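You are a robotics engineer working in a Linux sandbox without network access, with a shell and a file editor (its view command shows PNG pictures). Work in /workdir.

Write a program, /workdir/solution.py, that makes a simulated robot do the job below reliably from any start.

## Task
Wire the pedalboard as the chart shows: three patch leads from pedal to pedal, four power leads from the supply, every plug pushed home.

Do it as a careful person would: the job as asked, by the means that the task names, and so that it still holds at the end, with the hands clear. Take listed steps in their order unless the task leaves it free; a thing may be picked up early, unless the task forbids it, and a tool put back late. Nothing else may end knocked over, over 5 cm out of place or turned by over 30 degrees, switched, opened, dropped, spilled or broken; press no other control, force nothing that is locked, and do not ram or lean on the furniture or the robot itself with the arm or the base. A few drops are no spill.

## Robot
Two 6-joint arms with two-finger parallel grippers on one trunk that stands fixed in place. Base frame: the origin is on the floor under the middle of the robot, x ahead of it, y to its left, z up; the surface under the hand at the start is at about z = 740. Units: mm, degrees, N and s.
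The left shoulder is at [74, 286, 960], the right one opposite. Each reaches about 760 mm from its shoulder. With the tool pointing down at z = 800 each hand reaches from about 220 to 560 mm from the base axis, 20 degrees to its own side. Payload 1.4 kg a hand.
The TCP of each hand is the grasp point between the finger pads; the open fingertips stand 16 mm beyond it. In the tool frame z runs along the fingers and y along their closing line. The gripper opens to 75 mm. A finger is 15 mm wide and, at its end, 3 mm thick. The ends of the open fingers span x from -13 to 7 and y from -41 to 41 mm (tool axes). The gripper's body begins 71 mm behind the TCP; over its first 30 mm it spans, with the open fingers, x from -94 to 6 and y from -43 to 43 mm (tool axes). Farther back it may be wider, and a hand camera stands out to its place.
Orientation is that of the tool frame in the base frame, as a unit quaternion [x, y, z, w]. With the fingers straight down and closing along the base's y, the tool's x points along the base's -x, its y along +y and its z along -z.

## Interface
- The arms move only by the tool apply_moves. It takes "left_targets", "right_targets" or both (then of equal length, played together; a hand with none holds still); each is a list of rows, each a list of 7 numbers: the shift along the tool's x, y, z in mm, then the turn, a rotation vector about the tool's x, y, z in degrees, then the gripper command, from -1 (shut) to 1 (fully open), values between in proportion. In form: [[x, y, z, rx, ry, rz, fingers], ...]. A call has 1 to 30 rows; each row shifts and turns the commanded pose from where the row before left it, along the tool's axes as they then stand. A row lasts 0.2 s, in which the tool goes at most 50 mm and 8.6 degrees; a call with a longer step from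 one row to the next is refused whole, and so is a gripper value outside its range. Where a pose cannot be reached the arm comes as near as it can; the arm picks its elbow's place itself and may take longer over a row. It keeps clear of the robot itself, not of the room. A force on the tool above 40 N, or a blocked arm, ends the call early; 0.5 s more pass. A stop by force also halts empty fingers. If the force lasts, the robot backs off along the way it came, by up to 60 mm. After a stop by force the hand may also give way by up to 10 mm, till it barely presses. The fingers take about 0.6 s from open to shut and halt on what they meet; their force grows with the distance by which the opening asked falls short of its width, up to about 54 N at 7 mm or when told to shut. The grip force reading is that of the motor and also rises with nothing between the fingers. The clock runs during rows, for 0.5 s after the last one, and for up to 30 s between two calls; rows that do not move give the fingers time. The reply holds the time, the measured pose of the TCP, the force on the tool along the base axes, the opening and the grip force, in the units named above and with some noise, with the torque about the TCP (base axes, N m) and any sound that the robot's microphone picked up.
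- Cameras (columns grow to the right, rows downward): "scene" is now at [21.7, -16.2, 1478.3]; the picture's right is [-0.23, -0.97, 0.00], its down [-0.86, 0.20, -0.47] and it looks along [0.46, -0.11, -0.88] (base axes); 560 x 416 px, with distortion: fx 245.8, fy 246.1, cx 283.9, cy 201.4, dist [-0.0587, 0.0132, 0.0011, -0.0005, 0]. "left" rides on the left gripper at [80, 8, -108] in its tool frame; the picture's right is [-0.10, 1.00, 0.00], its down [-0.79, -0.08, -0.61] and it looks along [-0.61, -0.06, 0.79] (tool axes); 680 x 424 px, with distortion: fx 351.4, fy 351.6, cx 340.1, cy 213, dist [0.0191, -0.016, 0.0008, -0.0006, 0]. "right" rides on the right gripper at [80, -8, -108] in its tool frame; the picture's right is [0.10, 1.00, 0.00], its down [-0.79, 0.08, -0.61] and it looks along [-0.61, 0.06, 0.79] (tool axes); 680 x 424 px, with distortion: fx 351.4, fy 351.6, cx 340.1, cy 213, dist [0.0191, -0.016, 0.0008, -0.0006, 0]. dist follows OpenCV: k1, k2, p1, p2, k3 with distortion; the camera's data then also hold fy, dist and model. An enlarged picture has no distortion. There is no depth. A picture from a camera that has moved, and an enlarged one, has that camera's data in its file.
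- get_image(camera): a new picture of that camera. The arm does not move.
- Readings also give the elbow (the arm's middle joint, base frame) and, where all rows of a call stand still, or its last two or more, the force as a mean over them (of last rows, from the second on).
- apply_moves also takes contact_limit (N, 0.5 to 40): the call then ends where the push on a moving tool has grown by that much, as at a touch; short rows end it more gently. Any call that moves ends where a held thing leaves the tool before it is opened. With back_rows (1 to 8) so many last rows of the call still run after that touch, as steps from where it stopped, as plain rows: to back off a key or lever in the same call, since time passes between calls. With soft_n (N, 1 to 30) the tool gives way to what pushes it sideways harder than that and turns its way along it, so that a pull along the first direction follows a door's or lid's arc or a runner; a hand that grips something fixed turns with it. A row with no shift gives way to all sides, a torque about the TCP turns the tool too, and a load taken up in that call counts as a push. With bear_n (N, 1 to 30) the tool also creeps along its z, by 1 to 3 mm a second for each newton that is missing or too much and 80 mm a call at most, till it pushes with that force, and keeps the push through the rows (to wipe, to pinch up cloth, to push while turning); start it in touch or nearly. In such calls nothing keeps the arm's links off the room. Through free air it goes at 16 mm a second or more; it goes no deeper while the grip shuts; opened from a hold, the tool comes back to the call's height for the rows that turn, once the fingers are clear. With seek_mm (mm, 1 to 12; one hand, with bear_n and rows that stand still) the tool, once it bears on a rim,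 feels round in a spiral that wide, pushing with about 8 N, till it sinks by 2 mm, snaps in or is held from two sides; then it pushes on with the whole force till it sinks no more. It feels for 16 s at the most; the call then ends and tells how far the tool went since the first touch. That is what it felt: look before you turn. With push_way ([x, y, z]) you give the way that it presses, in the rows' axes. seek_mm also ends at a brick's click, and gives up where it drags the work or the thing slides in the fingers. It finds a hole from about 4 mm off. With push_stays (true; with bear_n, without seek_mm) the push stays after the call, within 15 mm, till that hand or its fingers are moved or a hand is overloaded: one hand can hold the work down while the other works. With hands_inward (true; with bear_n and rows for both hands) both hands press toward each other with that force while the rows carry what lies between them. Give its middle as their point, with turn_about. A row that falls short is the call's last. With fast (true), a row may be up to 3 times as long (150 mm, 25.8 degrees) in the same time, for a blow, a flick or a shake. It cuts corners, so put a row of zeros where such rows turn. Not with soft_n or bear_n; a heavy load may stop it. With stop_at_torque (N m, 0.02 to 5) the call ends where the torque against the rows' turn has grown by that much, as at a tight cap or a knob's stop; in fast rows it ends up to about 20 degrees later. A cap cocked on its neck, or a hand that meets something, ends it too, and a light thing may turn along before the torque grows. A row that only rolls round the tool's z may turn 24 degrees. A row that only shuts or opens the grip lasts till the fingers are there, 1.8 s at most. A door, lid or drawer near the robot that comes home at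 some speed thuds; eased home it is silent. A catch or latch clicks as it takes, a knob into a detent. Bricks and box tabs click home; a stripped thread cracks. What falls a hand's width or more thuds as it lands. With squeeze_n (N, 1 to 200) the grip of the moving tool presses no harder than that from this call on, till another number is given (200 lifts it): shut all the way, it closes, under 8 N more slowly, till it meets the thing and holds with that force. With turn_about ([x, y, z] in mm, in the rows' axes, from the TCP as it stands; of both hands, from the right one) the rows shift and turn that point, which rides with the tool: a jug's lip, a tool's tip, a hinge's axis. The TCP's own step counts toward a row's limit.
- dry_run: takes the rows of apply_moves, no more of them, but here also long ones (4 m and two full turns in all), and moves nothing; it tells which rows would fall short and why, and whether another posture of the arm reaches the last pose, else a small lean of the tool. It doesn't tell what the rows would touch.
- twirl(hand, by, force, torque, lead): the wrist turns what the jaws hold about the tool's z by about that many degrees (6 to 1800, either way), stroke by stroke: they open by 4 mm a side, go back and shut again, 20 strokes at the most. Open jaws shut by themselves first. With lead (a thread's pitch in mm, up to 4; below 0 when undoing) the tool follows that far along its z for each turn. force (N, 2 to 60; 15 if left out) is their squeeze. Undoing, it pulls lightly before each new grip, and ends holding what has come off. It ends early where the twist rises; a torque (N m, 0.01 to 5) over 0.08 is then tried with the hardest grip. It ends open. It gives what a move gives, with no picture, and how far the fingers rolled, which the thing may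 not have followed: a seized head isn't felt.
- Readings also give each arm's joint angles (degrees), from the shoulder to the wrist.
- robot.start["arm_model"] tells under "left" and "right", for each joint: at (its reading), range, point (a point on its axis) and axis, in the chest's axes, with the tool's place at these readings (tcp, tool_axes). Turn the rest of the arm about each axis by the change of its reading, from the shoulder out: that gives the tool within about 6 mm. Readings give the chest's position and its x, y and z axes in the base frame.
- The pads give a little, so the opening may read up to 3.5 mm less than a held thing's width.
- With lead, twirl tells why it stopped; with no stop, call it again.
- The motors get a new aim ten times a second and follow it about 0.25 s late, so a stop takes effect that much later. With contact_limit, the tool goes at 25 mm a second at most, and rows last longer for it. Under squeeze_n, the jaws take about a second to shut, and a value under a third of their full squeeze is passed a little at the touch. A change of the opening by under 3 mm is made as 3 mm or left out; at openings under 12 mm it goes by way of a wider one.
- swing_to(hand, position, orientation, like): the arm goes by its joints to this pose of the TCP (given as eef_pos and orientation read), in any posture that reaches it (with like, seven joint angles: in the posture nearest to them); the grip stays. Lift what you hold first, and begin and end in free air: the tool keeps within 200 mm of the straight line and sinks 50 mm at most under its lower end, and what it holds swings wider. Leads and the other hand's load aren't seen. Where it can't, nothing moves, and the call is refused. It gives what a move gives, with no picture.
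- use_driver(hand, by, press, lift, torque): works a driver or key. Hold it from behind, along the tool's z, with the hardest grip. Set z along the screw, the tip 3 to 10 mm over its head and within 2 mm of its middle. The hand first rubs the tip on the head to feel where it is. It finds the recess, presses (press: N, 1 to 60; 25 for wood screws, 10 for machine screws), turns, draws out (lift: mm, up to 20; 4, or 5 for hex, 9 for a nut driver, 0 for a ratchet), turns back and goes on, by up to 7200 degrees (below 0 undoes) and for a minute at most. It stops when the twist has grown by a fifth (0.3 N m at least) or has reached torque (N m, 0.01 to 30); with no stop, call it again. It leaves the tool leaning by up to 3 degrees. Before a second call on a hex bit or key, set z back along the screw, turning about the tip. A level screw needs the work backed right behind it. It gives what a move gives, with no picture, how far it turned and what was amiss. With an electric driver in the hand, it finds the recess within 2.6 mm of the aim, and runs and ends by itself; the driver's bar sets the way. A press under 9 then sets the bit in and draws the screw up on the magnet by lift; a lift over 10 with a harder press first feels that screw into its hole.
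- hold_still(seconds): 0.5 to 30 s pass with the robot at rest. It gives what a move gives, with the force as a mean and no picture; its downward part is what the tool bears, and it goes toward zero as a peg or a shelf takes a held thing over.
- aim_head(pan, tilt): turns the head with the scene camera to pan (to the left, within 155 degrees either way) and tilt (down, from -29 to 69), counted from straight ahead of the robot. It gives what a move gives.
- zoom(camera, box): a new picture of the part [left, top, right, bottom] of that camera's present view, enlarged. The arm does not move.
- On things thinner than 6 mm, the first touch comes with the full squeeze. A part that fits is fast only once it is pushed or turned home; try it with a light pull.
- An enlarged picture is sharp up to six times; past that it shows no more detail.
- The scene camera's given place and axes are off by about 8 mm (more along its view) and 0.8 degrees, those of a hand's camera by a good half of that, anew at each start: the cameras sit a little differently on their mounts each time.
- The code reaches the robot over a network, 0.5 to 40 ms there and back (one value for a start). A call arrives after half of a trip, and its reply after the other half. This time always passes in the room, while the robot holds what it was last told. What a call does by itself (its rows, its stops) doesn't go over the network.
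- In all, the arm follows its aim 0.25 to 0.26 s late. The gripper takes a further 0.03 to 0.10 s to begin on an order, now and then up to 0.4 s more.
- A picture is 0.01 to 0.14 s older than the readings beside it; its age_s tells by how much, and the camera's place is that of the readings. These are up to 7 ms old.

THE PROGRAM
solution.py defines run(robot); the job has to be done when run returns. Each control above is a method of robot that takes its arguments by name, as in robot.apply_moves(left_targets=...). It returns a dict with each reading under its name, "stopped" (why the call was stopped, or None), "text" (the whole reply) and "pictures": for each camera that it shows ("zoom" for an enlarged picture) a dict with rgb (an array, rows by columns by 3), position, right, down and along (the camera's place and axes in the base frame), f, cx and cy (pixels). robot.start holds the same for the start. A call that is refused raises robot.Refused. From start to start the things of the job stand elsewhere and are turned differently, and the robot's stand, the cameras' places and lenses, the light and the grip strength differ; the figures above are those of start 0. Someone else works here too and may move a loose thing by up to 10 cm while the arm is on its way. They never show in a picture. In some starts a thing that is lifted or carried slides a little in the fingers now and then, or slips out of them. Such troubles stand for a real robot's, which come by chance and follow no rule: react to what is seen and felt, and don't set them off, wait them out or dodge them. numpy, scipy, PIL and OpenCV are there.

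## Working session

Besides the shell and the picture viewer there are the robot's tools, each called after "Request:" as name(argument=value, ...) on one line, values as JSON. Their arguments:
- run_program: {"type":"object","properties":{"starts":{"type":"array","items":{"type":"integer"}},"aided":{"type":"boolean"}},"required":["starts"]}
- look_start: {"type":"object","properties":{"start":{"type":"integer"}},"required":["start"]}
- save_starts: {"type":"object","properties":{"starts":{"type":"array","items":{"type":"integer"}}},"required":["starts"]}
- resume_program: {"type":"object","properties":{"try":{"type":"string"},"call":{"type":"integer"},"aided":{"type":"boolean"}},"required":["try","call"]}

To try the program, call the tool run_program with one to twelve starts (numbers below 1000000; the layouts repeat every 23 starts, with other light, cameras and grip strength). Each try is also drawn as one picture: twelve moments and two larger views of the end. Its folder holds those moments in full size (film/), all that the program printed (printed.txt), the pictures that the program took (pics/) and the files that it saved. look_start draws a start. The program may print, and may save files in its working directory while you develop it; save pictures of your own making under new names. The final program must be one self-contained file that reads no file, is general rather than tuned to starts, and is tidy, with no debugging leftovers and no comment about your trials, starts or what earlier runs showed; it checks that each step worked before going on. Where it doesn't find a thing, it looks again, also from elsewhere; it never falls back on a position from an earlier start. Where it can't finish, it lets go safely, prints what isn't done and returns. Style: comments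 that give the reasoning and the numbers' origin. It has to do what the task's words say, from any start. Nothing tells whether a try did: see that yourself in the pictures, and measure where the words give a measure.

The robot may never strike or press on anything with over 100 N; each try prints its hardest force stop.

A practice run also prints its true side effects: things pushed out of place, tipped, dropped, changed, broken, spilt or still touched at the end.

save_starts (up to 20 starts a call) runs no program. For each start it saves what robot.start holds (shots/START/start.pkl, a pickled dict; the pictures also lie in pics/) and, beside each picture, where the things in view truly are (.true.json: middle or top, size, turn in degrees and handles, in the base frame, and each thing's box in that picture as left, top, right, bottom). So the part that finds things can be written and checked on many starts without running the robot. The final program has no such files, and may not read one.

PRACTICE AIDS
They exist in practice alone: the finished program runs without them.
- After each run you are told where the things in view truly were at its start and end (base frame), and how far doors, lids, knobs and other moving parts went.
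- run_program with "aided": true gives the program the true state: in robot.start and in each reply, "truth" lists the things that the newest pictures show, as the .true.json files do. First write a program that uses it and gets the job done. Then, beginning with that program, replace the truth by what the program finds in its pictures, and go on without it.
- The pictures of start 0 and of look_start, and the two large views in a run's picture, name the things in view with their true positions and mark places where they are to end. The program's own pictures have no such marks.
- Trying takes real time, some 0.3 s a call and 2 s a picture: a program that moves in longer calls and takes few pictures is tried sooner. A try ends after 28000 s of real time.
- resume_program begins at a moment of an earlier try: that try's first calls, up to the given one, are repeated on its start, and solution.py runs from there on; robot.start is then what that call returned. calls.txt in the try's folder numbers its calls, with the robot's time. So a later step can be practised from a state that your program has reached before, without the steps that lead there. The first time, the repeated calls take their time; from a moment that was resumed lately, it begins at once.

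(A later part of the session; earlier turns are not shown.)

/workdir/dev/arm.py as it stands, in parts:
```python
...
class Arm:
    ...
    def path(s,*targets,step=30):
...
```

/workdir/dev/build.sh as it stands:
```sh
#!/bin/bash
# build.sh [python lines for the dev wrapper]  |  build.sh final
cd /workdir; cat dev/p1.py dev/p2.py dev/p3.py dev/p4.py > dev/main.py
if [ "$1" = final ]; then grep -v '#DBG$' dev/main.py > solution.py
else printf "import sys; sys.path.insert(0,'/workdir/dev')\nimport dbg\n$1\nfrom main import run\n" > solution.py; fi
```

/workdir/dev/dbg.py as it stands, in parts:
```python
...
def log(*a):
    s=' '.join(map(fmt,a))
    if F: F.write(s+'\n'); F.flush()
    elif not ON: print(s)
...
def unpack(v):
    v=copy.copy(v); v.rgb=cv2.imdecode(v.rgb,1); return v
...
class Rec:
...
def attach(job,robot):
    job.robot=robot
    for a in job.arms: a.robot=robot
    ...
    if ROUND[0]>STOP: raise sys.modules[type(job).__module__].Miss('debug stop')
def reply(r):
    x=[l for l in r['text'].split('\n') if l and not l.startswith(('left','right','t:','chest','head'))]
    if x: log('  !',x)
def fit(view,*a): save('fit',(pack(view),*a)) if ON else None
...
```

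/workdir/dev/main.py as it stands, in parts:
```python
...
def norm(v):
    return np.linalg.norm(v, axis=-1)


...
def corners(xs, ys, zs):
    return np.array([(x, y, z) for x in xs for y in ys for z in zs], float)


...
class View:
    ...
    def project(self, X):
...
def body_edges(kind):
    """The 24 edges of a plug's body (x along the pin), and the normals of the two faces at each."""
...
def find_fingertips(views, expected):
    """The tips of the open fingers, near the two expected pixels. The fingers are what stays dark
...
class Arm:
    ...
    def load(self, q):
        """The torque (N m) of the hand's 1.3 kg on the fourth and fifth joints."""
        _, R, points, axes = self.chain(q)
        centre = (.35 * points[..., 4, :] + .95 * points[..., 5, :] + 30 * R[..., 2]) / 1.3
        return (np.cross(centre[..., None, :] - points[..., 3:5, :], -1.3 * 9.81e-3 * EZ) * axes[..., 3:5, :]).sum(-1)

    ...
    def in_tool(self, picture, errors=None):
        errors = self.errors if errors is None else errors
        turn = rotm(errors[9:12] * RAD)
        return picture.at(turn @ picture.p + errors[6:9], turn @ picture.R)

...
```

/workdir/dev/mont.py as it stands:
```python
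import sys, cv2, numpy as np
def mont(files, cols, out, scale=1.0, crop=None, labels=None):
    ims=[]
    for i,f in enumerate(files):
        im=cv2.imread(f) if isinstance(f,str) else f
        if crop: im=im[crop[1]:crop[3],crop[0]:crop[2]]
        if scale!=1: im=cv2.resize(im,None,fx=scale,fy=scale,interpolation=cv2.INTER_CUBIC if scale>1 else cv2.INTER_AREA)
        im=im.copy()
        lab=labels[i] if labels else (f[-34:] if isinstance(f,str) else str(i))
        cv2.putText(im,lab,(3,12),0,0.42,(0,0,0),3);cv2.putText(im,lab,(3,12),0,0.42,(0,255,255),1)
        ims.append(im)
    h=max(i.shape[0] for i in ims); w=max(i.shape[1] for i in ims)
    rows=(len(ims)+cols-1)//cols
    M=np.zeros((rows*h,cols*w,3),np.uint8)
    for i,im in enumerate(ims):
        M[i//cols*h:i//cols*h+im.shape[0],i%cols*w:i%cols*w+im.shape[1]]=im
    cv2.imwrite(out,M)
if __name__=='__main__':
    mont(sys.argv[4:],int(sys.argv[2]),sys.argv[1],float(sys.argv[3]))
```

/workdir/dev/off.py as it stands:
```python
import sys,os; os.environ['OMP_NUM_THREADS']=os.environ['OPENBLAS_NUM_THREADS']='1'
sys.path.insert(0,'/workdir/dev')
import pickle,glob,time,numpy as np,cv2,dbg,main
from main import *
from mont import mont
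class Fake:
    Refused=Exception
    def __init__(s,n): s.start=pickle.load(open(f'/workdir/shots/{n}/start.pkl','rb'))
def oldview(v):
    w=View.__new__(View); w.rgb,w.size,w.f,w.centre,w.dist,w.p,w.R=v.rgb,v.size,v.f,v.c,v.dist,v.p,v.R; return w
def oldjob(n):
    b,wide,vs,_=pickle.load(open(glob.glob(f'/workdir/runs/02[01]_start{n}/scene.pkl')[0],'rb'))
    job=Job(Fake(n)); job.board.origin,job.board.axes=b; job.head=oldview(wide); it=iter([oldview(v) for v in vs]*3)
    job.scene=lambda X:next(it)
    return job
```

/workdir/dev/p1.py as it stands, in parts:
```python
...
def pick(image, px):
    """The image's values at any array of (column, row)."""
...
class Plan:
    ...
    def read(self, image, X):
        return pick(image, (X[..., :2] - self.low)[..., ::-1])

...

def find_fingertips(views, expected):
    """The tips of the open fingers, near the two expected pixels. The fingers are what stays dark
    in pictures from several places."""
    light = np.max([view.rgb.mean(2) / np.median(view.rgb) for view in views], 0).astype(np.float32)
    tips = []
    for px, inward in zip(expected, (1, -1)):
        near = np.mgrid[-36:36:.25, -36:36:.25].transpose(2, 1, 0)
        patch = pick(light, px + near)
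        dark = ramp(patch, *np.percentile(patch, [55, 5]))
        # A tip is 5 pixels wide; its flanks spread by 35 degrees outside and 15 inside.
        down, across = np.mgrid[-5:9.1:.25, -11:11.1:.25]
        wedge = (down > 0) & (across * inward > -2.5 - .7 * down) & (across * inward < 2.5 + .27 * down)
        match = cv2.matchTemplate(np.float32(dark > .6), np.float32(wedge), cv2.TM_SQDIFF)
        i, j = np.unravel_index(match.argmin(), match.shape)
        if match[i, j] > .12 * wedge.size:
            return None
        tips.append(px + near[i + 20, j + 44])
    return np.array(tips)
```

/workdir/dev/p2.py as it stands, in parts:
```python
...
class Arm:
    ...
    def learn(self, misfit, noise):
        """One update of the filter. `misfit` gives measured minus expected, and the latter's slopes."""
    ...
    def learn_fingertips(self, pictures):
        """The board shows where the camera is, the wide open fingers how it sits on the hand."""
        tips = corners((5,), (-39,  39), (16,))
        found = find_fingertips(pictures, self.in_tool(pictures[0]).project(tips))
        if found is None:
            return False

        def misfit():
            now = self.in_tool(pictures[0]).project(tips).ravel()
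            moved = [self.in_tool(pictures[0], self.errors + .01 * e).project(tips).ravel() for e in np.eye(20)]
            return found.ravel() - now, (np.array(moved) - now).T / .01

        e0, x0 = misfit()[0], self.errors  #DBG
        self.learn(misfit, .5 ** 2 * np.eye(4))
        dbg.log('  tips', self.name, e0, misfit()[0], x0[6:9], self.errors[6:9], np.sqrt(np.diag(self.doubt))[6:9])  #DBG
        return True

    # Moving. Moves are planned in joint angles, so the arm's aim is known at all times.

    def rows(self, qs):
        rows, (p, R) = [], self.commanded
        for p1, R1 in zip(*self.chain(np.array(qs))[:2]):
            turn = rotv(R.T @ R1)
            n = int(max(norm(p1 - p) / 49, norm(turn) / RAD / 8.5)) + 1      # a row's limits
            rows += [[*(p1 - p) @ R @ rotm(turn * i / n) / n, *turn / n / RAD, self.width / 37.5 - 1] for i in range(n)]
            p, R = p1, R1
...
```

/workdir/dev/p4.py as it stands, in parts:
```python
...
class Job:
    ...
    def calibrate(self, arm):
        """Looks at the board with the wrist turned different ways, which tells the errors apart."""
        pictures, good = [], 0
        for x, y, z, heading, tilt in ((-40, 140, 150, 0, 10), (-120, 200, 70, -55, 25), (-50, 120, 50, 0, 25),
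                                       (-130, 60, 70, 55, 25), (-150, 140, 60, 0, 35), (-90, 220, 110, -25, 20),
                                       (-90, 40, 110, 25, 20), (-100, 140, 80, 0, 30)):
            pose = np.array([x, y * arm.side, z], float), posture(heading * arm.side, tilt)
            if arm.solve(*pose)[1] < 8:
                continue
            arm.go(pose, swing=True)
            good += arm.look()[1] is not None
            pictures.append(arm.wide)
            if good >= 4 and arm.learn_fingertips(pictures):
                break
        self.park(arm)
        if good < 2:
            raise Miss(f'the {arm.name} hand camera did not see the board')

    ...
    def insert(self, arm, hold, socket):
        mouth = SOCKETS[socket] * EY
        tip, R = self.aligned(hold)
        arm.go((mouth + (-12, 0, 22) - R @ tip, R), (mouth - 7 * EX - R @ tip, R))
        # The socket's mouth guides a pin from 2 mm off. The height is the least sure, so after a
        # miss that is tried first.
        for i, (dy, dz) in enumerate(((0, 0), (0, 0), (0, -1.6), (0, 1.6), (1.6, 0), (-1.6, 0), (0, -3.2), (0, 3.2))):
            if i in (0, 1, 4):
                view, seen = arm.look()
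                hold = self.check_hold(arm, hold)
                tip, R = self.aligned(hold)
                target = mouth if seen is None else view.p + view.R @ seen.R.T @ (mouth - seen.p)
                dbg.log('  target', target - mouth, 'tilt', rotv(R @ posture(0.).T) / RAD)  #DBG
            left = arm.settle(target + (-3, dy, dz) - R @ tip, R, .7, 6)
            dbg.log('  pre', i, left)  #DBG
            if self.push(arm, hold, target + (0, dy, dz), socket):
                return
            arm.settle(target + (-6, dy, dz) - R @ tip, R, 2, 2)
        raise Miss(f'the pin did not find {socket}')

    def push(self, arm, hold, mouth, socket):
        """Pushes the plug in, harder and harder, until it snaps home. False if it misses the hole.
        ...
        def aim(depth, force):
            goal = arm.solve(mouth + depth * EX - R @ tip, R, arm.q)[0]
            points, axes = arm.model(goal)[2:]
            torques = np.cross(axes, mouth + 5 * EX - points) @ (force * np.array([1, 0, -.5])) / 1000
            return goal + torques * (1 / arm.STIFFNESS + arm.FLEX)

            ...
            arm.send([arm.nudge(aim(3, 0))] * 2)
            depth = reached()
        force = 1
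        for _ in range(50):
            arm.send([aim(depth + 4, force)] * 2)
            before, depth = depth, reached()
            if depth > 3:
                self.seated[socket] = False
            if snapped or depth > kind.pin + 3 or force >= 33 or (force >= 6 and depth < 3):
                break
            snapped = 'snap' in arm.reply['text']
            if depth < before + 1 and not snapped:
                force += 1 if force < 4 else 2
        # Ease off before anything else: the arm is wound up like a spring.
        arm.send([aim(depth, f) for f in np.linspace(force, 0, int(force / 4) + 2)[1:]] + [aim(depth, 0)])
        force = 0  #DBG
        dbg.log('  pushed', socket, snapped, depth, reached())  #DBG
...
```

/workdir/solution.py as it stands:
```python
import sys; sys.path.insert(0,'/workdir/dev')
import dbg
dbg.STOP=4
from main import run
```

```bash
cd /workdir; cat > dev/t7.py <<'E'
from off import *
d='/workdir/runs/024_start0/'
job,c=pickle.load(open(d+'ck023.pkl','rb'))
ims=[]
for arm,fs in zip(job.arms,(['008','011','013','015'],['019','022','024','027'])):
    pics=[]
    for f in fs:
        v=copy.copy(arm.wide); v.rgb=cv2.imread(d+f'pics/{f}_{arm.name}.png')[...,::-1].copy(); pics.append(v)
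    tips=corners((5,),(-39,39),(16,))
    e=arm.errors.copy()
    if arm.name=='right': e[6:9]=[-1.7,6.2,1.6]
    exp=arm.in_tool(arm.wide,e).project(tips); found=find_fingertips(pics,exp); print(exp,found,arm.errors)
    light=np.max([v.rgb.mean(2)/np.median(v.rgb) for v in pics],0)
    im=cv2.cvtColor(np.uint8(np.clip(light*150,0,255)),cv2.COLOR_GRAY2BGR); im=cv2.resize(im,None,fx=2,fy=2)
    for p in exp: cv2.circle(im,tuple(map(int,p*2+.5)),3,(0,255,0),1)
    if found is not None:
      for p in found: cv2.circle(im,tuple(map(int,p*2+.5)),3,(0,0,255),1)
    ims.append(im[300:848,250:1150])
mont(ims,1,'dev/m1.png')
E
python3 dev/t7.py
```

```text
[[243.6 186.4]
 [440.1 169.2]] [[244.8 186.4]
 [442.3 169.5]] [  0.3   0.3  -0.1  -3.2   0.5  -4.4  -1.6  -1.1   5.2  -0.2  -0.4  -0.  -19.1  13.    3.9   0.2  -0.3   0.2   0.3   0.9]
[[224.3 169. ]
 [418.2 172.4]] [[229.1 152.3]
 [409.2 150.4]] [  0.9  -0.8   1.5   0.1   2.8  -4.7  -2.9   7.7 -10.5  -0.7   0.1   3.9   2.8  17.2  -5.8  -0.2  -1.1   0.2   0.1  -0.3]
```

View /workdir/dev/m1.png

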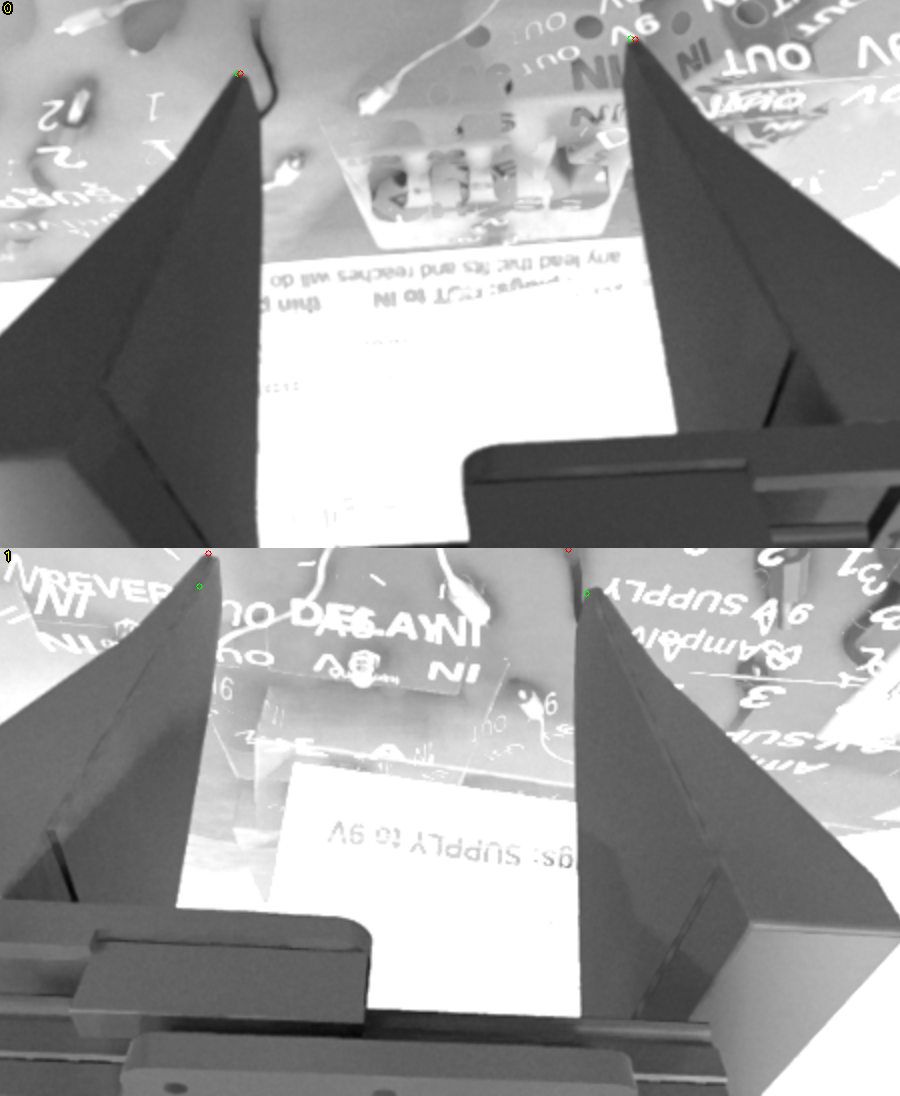

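```bash
cd /workdir; cat >> dev/off.py <<'E'
def draw(view,kind,p,R,im=None,col=(0,255,0)):
    ends,faces=body_edges(kind); im=view.rgb[...,::-1].copy() if im is None else im
    seen=(np.einsum('ei,efi->ef',(view.p-p)@R-ends[:,0],faces)>0).any(-1)
    for a,b in view.project(p+ends@R.T)[seen]:
        for t in np.linspace(0,1,max(2,int(np.linalg.norm(a-b)/7))):
            x,y=np.round(a+t*(b-a)).astype(int)
            if 0<=x<im.shape[1] and 0<=y<im.shape[0]: im[y:y+2,x:x+2]=col
    return im
def fits(d,nums=None,out='/workdir/dev/m1.png',cols=5,h=380):
    ims=[];labs=[]
    for f in sorted(glob.glob(f'/workdir/runs/{d}*/d*_fit.pkl')):
        n=int(os.path.basename(f)[1:4])
        if nums and n not in nums: continue
        v,kind,m,A,sp,tu,p,R,s=pickle.load(open(f,'rb'))[:9]; v=dbg.unpack(v)
        im=v.rgb[...,::-1].copy()
        if kind.width<11: im=np.uint8(255*(im/255.)**.7)
        im=draw(v,kind,p,R,im); k=h/max(im.shape[:2]); ims.append(cv2.resize(im,None,fx=k,fy=k,interpolation=cv2.INTER_AREA)); labs.append('%d %.2f'%(n,s))
    mont(ims,cols,out,labels=labs)
E
cd dev; python3 -c "
from off import *
fits('024')"
```

```text
(no output)
```

View /workdir/dev/m1.png

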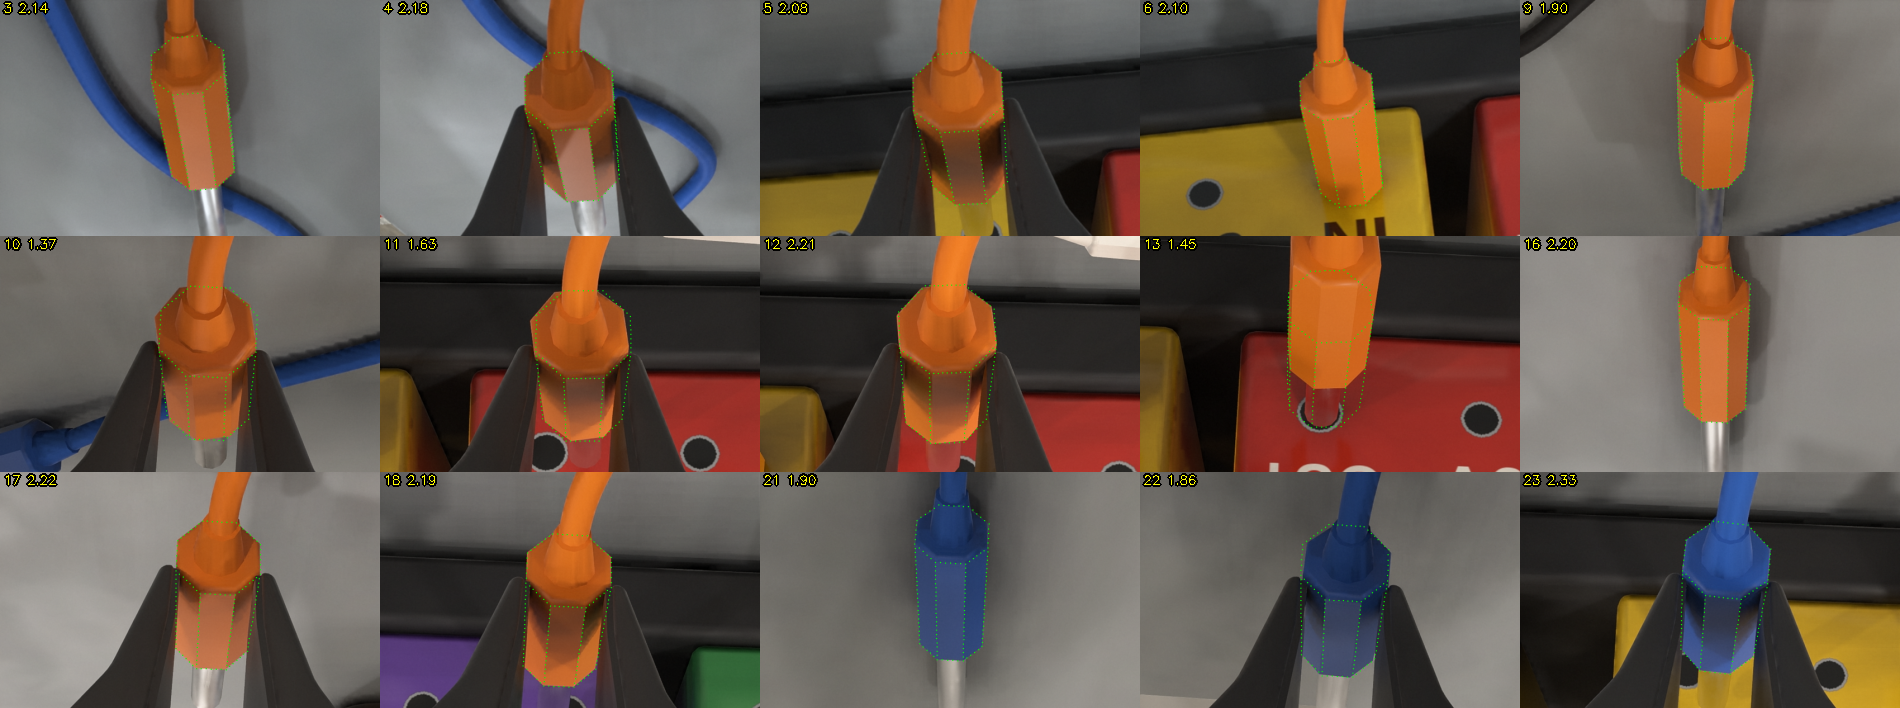

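```bash
cd /workdir; cat > dev/t8.py <<'E'
from off import *
d='/workdir/runs/024_start0/'
job,c=pickle.load(open(d+'ck023.pkl','rb'))
arm=job.arms[0]
pics=[]
for f in ['008','011','013','015']:
    v=copy.copy(arm.wide); v.rgb=cv2.imread(d+f'pics/{f}_{arm.name}.png')[...,::-1].copy(); pics.append(v)
light=np.max([v.rgb.mean(2)/np.median(v.rgb) for v in pics],0)
im=cv2.cvtColor(np.uint8(np.clip(light*200,0,255)),cv2.COLOR_GRAY2BGR); K=6; im=cv2.resize(im,None,fx=K,fy=K,interpolation=cv2.INTER_CUBIC)
v=arm.in_tool(arm.wide)
for s in (1,-1):
    P=np.array([(5.5,45.5,-10),(5.5,44,0),(5.5,40.5,16),(5.5,37.5,16),(-6,37.5,16),(-20,37.5,0),(-30,37.5,-10)])*[1,s,1]
    px=v.project(P)
    cv2.polylines(im,[np.int32((px+.5)*K)],False,(0,255,0),1)
mont([im[150*K:290*K,170*K:300*K],im[150*K:290*K,390*K:520*K]],2,'dev/m1.png')
E
python3 dev/t8.py
```

```text
(no output)
```

View /workdir/dev/m1.png

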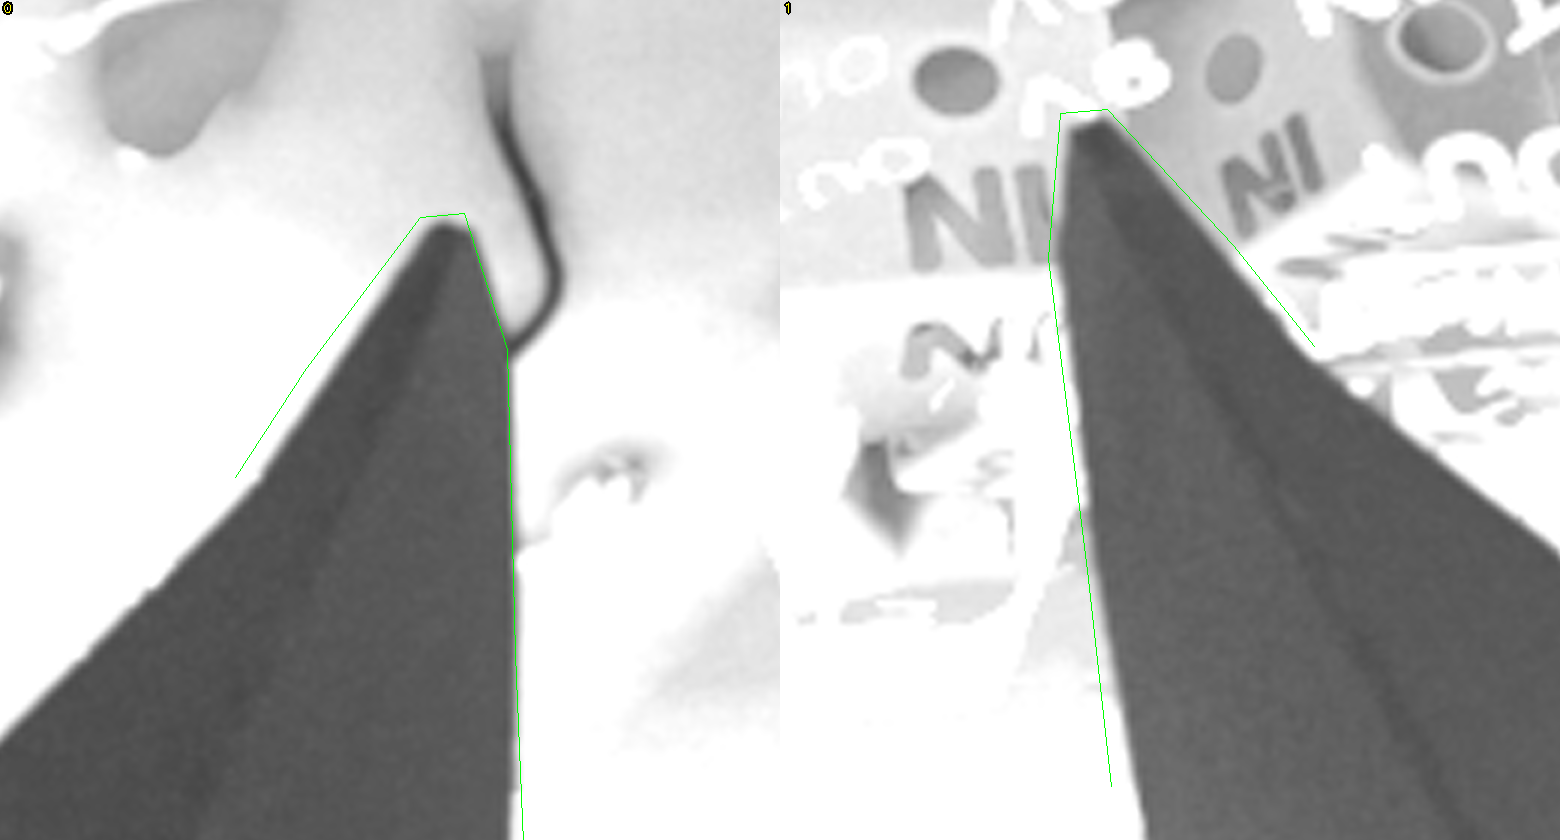

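```bash
cd /workdir; cat > dev/t8.py <<'E'
from off import *
from scipy.optimize import minimize
d='/workdir/runs/024_start0/'
job,c=pickle.load(open(d+'ck023.pkl','rb'))
L=[]
for arm,fs in zip(job.arms,(['008','011','013','015'],['019','022','024','027'])):
    rgbs=[cv2.imread(d+f'pics/{f}_{arm.name}.png') for f in fs]
    L.append(np.minimum(np.max([r.mean(2)/np.median(r) for r in rgbs],0),1).astype(np.float32))
def outline(sh,s): 
    return np.array([(sh[0],sh[1],-8),(sh[2],sh[3],16),(sh[2],37.5,16),(sh[4],37.5,16),(sh[5],37.5,-10)])*[1,s,1]
def score(light,px,s):
    tot=0
    for a,b in zip(px,px[1:]):
        n=(b-a)[::-1]*[1,-1]/norm(b-a)*-s; X=np.linspace(a,b,30)[2:-2]
        from scipy.ndimage import map_coordinates as mc
        g=lambda P:mc(light,P.T[::-1],order=1)
        tot+=(g(X+n)-g(X-n)).mean()*min(norm(b-a),25)
    return tot
def cam(i,u):
    e=np.zeros(20); e[6:12]=u; return job.arms[i].in_tool(job.arms[i].wide,e)
def f(x,B):
    t=0
    for i in (0,1):
        u=x[6+6*i:12+6*i]; v=cam(i,u)
        t+=sum(score(B[i],v.project(outline(x[:6],s)),s) for s in (1,-1))-.3*(u[3:]/.4)@(u[3:]/.4)*.2
    return -t+(x[2]-5)**2*5
x=np.r_[5.3,44,5,39.8,-6,-30,job.arms[0].errors[6:12],-1.5,5,-2,0,0,0]
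for sg in (5,2.5,1.2,.6):
    B=[cv2.GaussianBlur(l,(0,0),sg) for l in L]
    if sg>2:
        r=minimize(lambda y:f(np.r_[x[:6],y],B)*sg,x[6:],method='Powell'); x[6:]=r.x
    else:
        r=minimize(f,x,(B,),method='Powell'); x=r.x
    print(sg,r.fun,x.round(2).tolist())
ims=[];K=5
for i in (0,1):
    im=cv2.resize(cv2.cvtColor(np.uint8(L[i]*230),cv2.COLOR_GRAY2BGR),None,fx=K,fy=K,interpolation=cv2.INTER_CUBIC)
    for s in (1,-1):
        px=cam(i,x[6+6*i:12+6*i]).project(outline(x[:6],s)); cv2.polylines(im,[np.int32((px+.5)*K)],False,(0,255,0),1)
        a,b=np.int32(px[2]); ims.append(im[(b-15)*K:(b+90)*K,(a-45)*K:(a+45)*K])
mont(ims,4,'dev/m1.png')
E
python3 dev/t8.py
```

```text
5 -94.25880713983396 [5.3, 44.0, 5.0, 39.8, -6.0, -30.0, -2.28, -1.51, 8.0, -0.01, 0.04, 0.03, -4.27, 5.18, 0.73, -0.09, 0.06, 0.09]
2.5 -89.24517690270787 [5.3, 44.0, 5.0, 39.8, -6.0, -30.0, -2.23, -1.54, 6.85, -0.05, 0.06, -0.01, -4.61, 4.92, 0.5, -0.15, 0.02, 0.04]
1.2 -65.35401102759742 [4.88, 44.08, 4.96, 40.41, -7.04, -26.87, -2.0, -1.56, 6.42, -0.23, 0.18, -0.12, -4.21, 4.85, -0.62, -0.38, 0.19, -0.09]
0.6 -89.87996782541816 [4.88, 44.12, 4.95, 40.27, -7.04, -26.82, -2.01, -1.57, 6.36, -0.24, 0.2, -0.14, -4.22, 4.84, -0.66, -0.41, 0.22, -0.1]
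```

View /workdir/dev/m1.png

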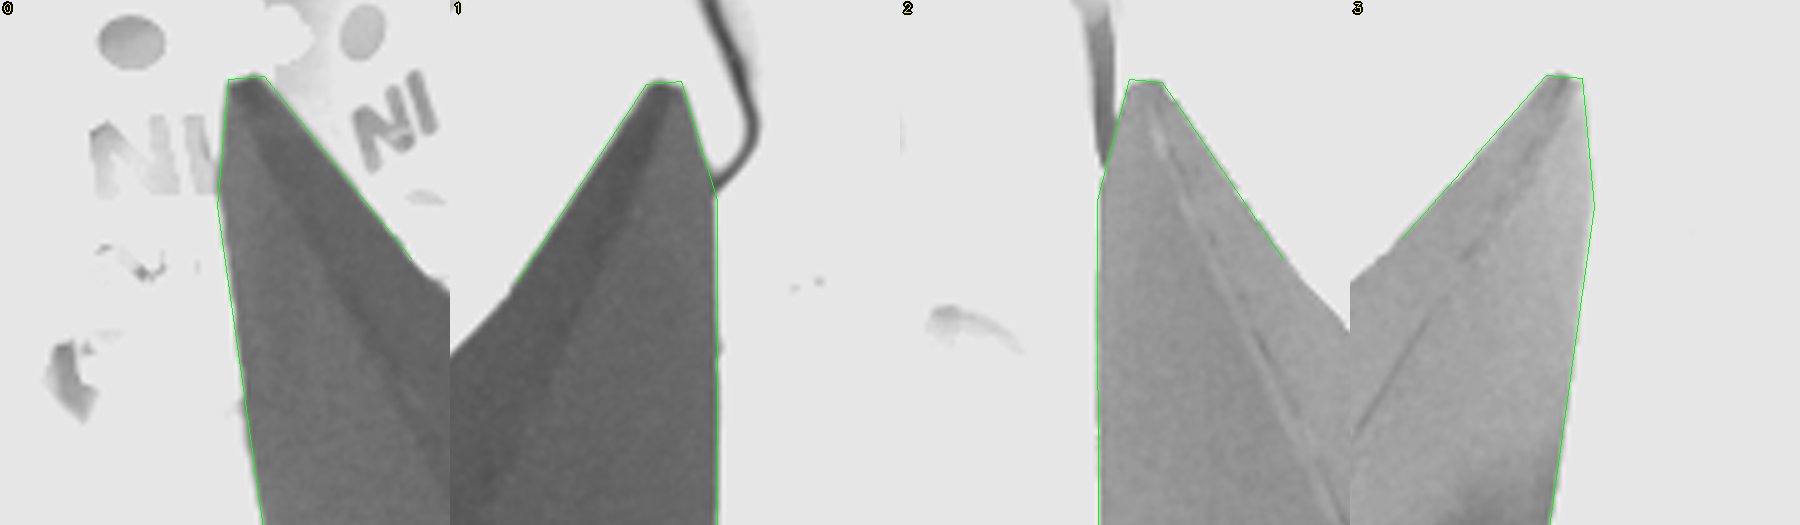

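```bash
cd /workdir; python3 - <<'E'
import re
s=open('dev/p1.py').read()
i=s.index('def find_fingertips')
s=s[:i]+'''def find_finger(views, outline):
    """The shift that lays a finger's outline (pixels, clockwise) on an edge from dark to light. Only
    the finger has that edge in the pictures from all places."""
    px, out = [], []
    for a, b in zip(outline, outline[1:]):
        px += [*np.linspace(a, b, 14)[1:-1]]
        out += [(b - a)[::-1] * [1, -1] / norm(b - a)] * 12
    light = np.dstack([np.sqrt(view.rgb.mean(2) / np.median(view.rgb)) for view in views[-4:]]).astype(np.float32)
    best = np.zeros(2)
    for reach, step, probe in ((36, 1.5, 2), (2, .1, 1)):
        shifts = best + np.mgrid[-reach:reach:step, -reach:reach:step].reshape(2, -1).T
        outside, inside = (pick(light, shifts[:, None] + px + side * np.array(out)) for side in (probe, -probe))
        best = shifts[np.clip(outside - inside, -.05, .25 * probe ** -1).mean((1, 2)).argmax()]
    return best
'''
open('dev/p1.py','w').write(s)
s=open('dev/p2.py').read()
i=s.index('        tips = corners((5,), (-39,'); j=s.index('    # Moving. Moves are')
s=s[:i]+'''        right = np.array([(-27, 37.5, -10), (-7, 37.5, 16), (5, 37.5, 16), (5, 40.3, 16), (4.9, 44.1, -8)])
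        fingers = np.array([right, right[::-1] * [1, -1, 1]])

        def middles(errors):
            return self.in_tool(self.wide, errors).project(fingers).mean(1).ravel()

        def misfit():
            shifts = [find_finger(pictures, outline) for outline in self.in_tool(self.wide).project(fingers)]
            moved = np.array([middles(self.errors + .01 * e) for e in np.eye(20)])
            return np.ravel(shifts), (moved - middles(self.errors)).T / .01

        before = self.errors, self.doubt
        e0 = misfit()[0]  #DBG
        self.learn(misfit, .5 ** 2 * np.eye(4))
        dbg.log('  tips', self.name, e0, misfit()[0], before[0][6:12], self.errors[6:12])  #DBG
        if norm(misfit()[0]) < 2:
            return True
        self.errors, self.doubt = before      # no place of the camera explains both fingers
        return False

'''+s[j:]
open('dev/p2.py','w').write(s)
s=open('dev/p4.py').read()
s=s.replace("""            if self.push(arm, hold, target + (0, dy, dz), socket):""","""            dbg.mark(self, arm, hold, target + (0, dy, dz), socket)  #DBG
            if self.push(arm, hold, target + (0, dy, dz), socket):""")
open('dev/p4.py','w').write(s)
s=open('dev/dbg.py').read()
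s=s.replace("""def reply(r):
    x=[l for l in r['text'].split('\\n') if l and not l.startswith(('left','right','t:','chest','head'))]""","""def mark(job,*a):
    if not ON: return
    r=job.robot; attach(job,None); w=job.__dict__.pop('wire',None)
    for x in job.arms: x.reply={k:v for k,v in x.reply.items() if k!='pictures'}
    pickle.dump((job,CALLS[0],a),open('mk%03d.pkl'%CALLS[0],'wb')); attach(job,r); log('  mark',CALLS[0])
def load(robot,f):
    global ON,F
    ON=True; F=open('log.txt','w'); job,CALLS[0],a=pickle.load(open(f,'rb')); attach(job,Rec(robot)); return (job,*a)
def reply(r):
    x=[l for l in r['text'].split('\\n') if l and not l.startswith(('left','right','t:','chest','head')) and (r['stopped'] or not l.startswith('(stops so') or 'heard' in l)]""")
open('dev/dbg.py','w').write(s)
E
dev/build.sh
cat > dev/t7.py <<'E'
from off import *
d='/workdir/runs/024_start0/'
job,c=pickle.load(open(d+'ck023.pkl','rb'))
for arm,fs in zip(job.arms,(['008','011','013','015'],['019','022','024','027'])):
    pics=[]
    for f in fs:
        v=copy.copy(arm.wide); v.rgb=cv2.imread(d+f'pics/{f}_{arm.name}.png')[...,::-1].copy(); pics.append(v)
    for k in range(3):
        arm.errors[6:12]=np.r_[np.random.normal(size=3)*3,0,0,0]; arm.doubt=np.diag(arm.SPREAD**2); t=time.time()
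        print(arm.learn_fingertips(pics),time.time()-t)
E
python3 dev/t7.py
```

```text
  tips left [5.3 4.6 -0.3 6.0] [0.0 -0.1 0.0 0.0] [-1.1 -0.5 1.0 0.0 0.0 0.0] [-1.7 -1.4 6.3 -0.1 0.0 0.2]
True 0.615788459777832
  tips left [12.0 7.7 4.1 11.5] [0.1 -0.1 -0.3 1.0] [-1.8 1.8 -0.8 0.0 0.0 0.0] [-1.7 -1.4 6.2 -0.1 0.0 0.2]
True 0.6150803565979004
  tips left [16.4 6.3 11.7 10.0] [0.0 -0.1 0.2 -0.5] [-2.8 4.1 1.7 0.0 0.0 0.0] [-1.7 -1.4 6.5 -0.2 0.0 0.3]
True 0.607769250869751
  tips right [-14.8 -25.1 -11.9 -14.1] [0.1 -1.3 0.0 1.3] [1.8 0.5 -0.9 0.0 0.0 0.0] [-4.9 5.4 -5.5 -1.7 -0.0 2.6]
True 0.5960822105407715
  tips right [-7.7 -9.1 -9.8 -10.7] [-0.1 0.0 0.0 -0.1] [-0.6 1.0 0.5 0.0 0.0 0.0] [-4.0 4.8 -0.7 0.0 -0.0 -0.1]
True 0.5838460922241211
  tips right [-18.3 -16.1 -13.5 -5.6] [-0.8 -0.5 0.4 -1.3] [-1.8 -0.2 -1.7 0.0 0.0 0.0] [-4.3 4.5 1.3 0.3 -0.0 -0.4]
True 0.5807456970214844
```

```bash
cd /workdir; python3 - <<'E'
s=open('dev/p1.py').read()
s=s.replace('''Only
    the finger has that edge in the pictures from all places."""''','''The
    fingers are what stays dark in the pictures from all places."""''')
s=s.replace("""    light = np.dstack([np.sqrt(view.rgb.mean(2) / np.median(view.rgb)) for view in views[-4:]]).astype(np.float32)
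""","""    light = np.minimum(np.max([view.rgb.mean(2) / np.median(view.rgb) for view in views], 0), 1.1).astype(np.float32)
""")
s=s.replace("np.clip(outside - inside, -.05, .25 * probe ** -1).mean((1, 2)).argmax()","np.tanh((outside - inside) * probe ** 2).mean(1).argmax()")
open('dev/p1.py','w').write(s)
s=open('dev/p2.py').read()
s=s.replace("if norm(misfit()[0]) < 2:","if norm(misfit()[0]) < 1.5 and np.abs(self.errors[9:12]).max() < 1.5:")
open('dev/p2.py','w').write(s)
s=open('dev/p4.py').read()
s=s.replace("""(-130, 60, 70, 55, 25), (-150, 140, 60, 0, 35), (-90, 220, 110, -25, 20),""","""(-170, 120, 30, 0, 3), (-130, 60, 70, 55, 25), (-150, 140, 60, 0, 35), (-90, 220, 110, -25, 20),""")
s=s.replace("if good >= 4 and arm.learn_fingertips","if good >= 4 and len(pictures) >= 5 and arm.learn_fingertips")
open('dev/p4.py','w').write(s)
E
dev/build.sh "dbg.STOP=4"; python3 dev/t7.py
```

```text
  tips left [13.1 -4.5 3.1 -3.3] [0.1 0.0 -0.1 0.0] [3.1 2.3 0.6 0.0 0.0 0.0] [-1.9 -1.5 6.2 -0.0 0.0 0.0]
True 0.5809237957000732
  tips left [-1.7 4.1 -1.4 4.1] [0.0 0.0 0.0 0.0] [-3.2 -2.2 5.5 0.0 0.0 0.0] [-2.0 -1.5 6.3 -0.0 0.0 0.0]
True 0.5721666812896729
  tips left [-6.5 2.6 -16.3 2.6] [0.1 0.0 -0.1 0.0] [1.8 -6.0 -1.3 0.0 0.0 0.0] [-1.9 -1.5 6.2 -0.0 0.0 0.0]
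True 0.5792083740234375
  tips right [3.1 -16.2 -1.3 -16.9] [0.0 -0.1 -0.1 0.1] [2.8 4.8 0.3 0.0 0.0 0.0] [-4.2 4.9 -0.9 -0.1 -0.0 0.2]
True 0.5655045509338379
  tips right [-15.5 1.5 -19.2 0.7] [0.0 0.0 0.0 0.1] [-4.0 -2.2 -3.3 0.0 0.0 0.0] [-4.2 4.9 -0.8 -0.1 -0.0 0.1]
True 0.5516645908355713
  tips right [1.3 -6.3 -0.4 -6.3] [0.0 -0.2 0.0 0.0] [-1.6 4.9 -0.4 0.0 0.0 0.0] [-4.2 4.9 -0.9 -0.1 -0.0 0.1]
True 0.5085864067077637
```

```bash
cd /workdir; python3 - <<'E'
s=open('dev/p4.py').read()
s=s.replace("(force * np.array([1, 0, -.5]))","[force, 0, -.8 * max(force - 14, 0)]")
s=s.replace("force >= 33","force >= 28")
open('dev/p4.py','w').write(s)
E
dev/build.sh "dbg.STOP=4"
```

```text
(no output)
```

Request:
run_program(starts=[0,1])

```text
start 0: the program ran to its end; ended at 168 s after 98 calls; force stops 0; side effects: none; picture: runs/025_start0/film.png
truly, at the start (base frame, mm): orange patch lead middle [298.0, 83.0, 743.0]; orange patch plug middle [319.0, 184.0, 746.0], turned -54.0 degrees; orange patch plug middle [281.0, -19.0, 747.0], turned 136.0 degrees; orange patch lead middle [313.0, -253.0, 743.0]; orange patch plug middle [321.0, -151.0, 746.0], turned -164.0 degrees; orange patch plug middle [305.0, -356.0, 746.0], turned -164.0 degrees; blue patch lead middle [276.0, 11.0, 743.0]; blue patch plug middle [274.0, 193.0, 746.0], turned 168.0 degrees; blue patch plug middle [278.0, -166.0, 746.0], turned -165.0 degrees; black power lead middle [356.0, 87.0, 742.0]; black power plug middle [372.0, 238.0, 745.0], turned -176.0 degrees; black power plug middle [340.0, -64.0, 745.0], turned -176.0 degrees; white power lead middle [441.0, -301.0, 742.0]; white power plug middle [442.0, -192.0, 745.0], turned -167.0 degrees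; white power plug middle [440.0, -410.0, 745.0], turned -169.0 degrees; white power lead middle [459.0, 19.0, 742.0]
truly, at the end (base frame, mm): orange patch lead middle [399.0, 66.0, 764.0]; orange patch plug middle [310.0, 111.0, 747.0], turned 18.0 degrees; orange patch plug middle [499.0, 52.0, 781.0], turned -108.0 degrees; orange patch lead middle [313.0, -253.0, 743.0]; orange patch plug middle [321.0, -151.0, 746.0], turned -164.0 degrees; orange patch plug middle [305.0, -356.0, 746.0], turned -164.0 degrees; blue patch lead middle [275.0, 11.0, 743.0]; blue patch plug middle [274.0, 193.0, 746.0], turned -180.0 degrees; blue patch plug middle [278.0, -166.0, 746.0], turned -179.0 degrees; black power lead middle [356.0, 87.0, 742.0]; black power plug middle [372.0, 238.0, 745.0], turned -176.0 degrees; black power plug middle [340.0, -64.0, 745.0], turned -176.0 degrees; white power lead middle [441.0, -301.0, 742.0]; white power plug middle [442.0, -192.0, 745.0], turned -167.0 degrees; white power plug middle [440.0, -410.0, 745.0], turned -169.0 degrees; white power lead middle [459.0, 19.0, 742.0]
orange plug in PHASE IN
orange plug: the orange plug is no longer there
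orange plug: the orange plug is no longer there
orange plug: the orange plug is no longer there
Stopped: debug stop
Not done: DRIVE OUT, PHASE OUT, DELAY IN, DELAY OUT, REVERB IN, DRIVE 9V, supply 1, PHASE 9V, supply 2, supply 3, DELAY 9V, supply 4, REVERB 9V
calls 98 real 181

start 1: the program ran to its end; ended at 225 s after 162 calls; force stops 0; side effects: pb patch c a on the floor; pb patch c b on the floor; picture: runs/025_start1/film.png
truly, at the start (base frame, mm): orange patch lead middle [296.0, 222.0, 743.0]; orange patch plug middle [300.0, 325.0, 746.0], turned -161.0 degrees; orange patch plug middle [292.0, 119.0, 746.0], turned -161.0 degrees; orange patch lead middle [312.0, -95.0, 743.0]; orange patch plug middle [326.0, 8.0, 746.0], turned -167.0 degrees; orange patch plug middle [299.0, -197.0, 746.0], turned -167.0 degrees; blue patch lead middle [229.0, -35.0, 743.0]; blue patch plug middle [231.0, 144.0, 746.0], turned -163.0 degrees; blue patch plug middle [227.0, -215.0, 746.0], turned -162.0 degrees; black power lead middle [373.0, 163.0, 742.0]; black power plug middle [381.0, 314.0, 745.0], turned -173.0 degrees; black power plug middle [369.0, 10.0, 745.0], turned -172.0 degrees; white power lead middle [362.0, -177.0, 742.0]; white power plug middle [352.0, -68.0, 745.0], turned -161.0 degrees; white power plug middle [373.0, -285.0, 745.0], turned -163.0 degrees; white power lead middle [409.0, 225.0, 742.0]
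truly, at the end (base frame, mm): orange patch lead middle [275.0, -220.0, 748.0]; orange patch plug middle [377.0, -224.0, 750.0], turned 91.0 degrees; orange patch plug middle [174.0, -222.0, 728.0], turned -118.0 degrees; orange patch lead middle [316.0, -94.0, 743.0]; orange patch plug middle [325.0, 8.0, 747.0], turned -7.0 degrees; orange patch plug middle [313.0, -198.0, 747.0], turned -180.0 degrees; black power lead middle [359.0, 188.0, 742.0]; black power plug middle [382.0, 333.0, 746.0], turned -14.0 degrees; black power plug middle [357.0, 37.0, 745.0], turned 179.0 degrees; white power lead middle [363.0, -178.0, 742.0]; white power plug middle [352.0, -69.0, 746.0], turned 6.0 degrees; white power plug middle [373.0, -286.0, 746.0], turned 5.0 degrees; white power lead middle [409.0, 225.0, 742.0]; white power plug middle [426.0, 332.0, 745.0], turned -176.0 degrees; white power plug middle [393.0, 117.0, 745.0], turned 172.0 degrees; black power lead middle [411.0, -102.0, 742.0]
orange plug: stopped in row 2 (left hand): the arm was blocked; the commanded pose is now the measured one
orange plug: stopped in row 2 (right hand): the arm was blocked; the commanded pose is now the measured one
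Stopped: debug stop
Not done: DRIVE OUT, PHASE IN, PHASE OUT, DELAY IN, DELAY OUT, REVERB IN, DRIVE 9V, supply 1, PHASE 9V, supply 2, supply 3, DELAY 9V, supply 4, REVERB 9V
calls 162 real 328
```

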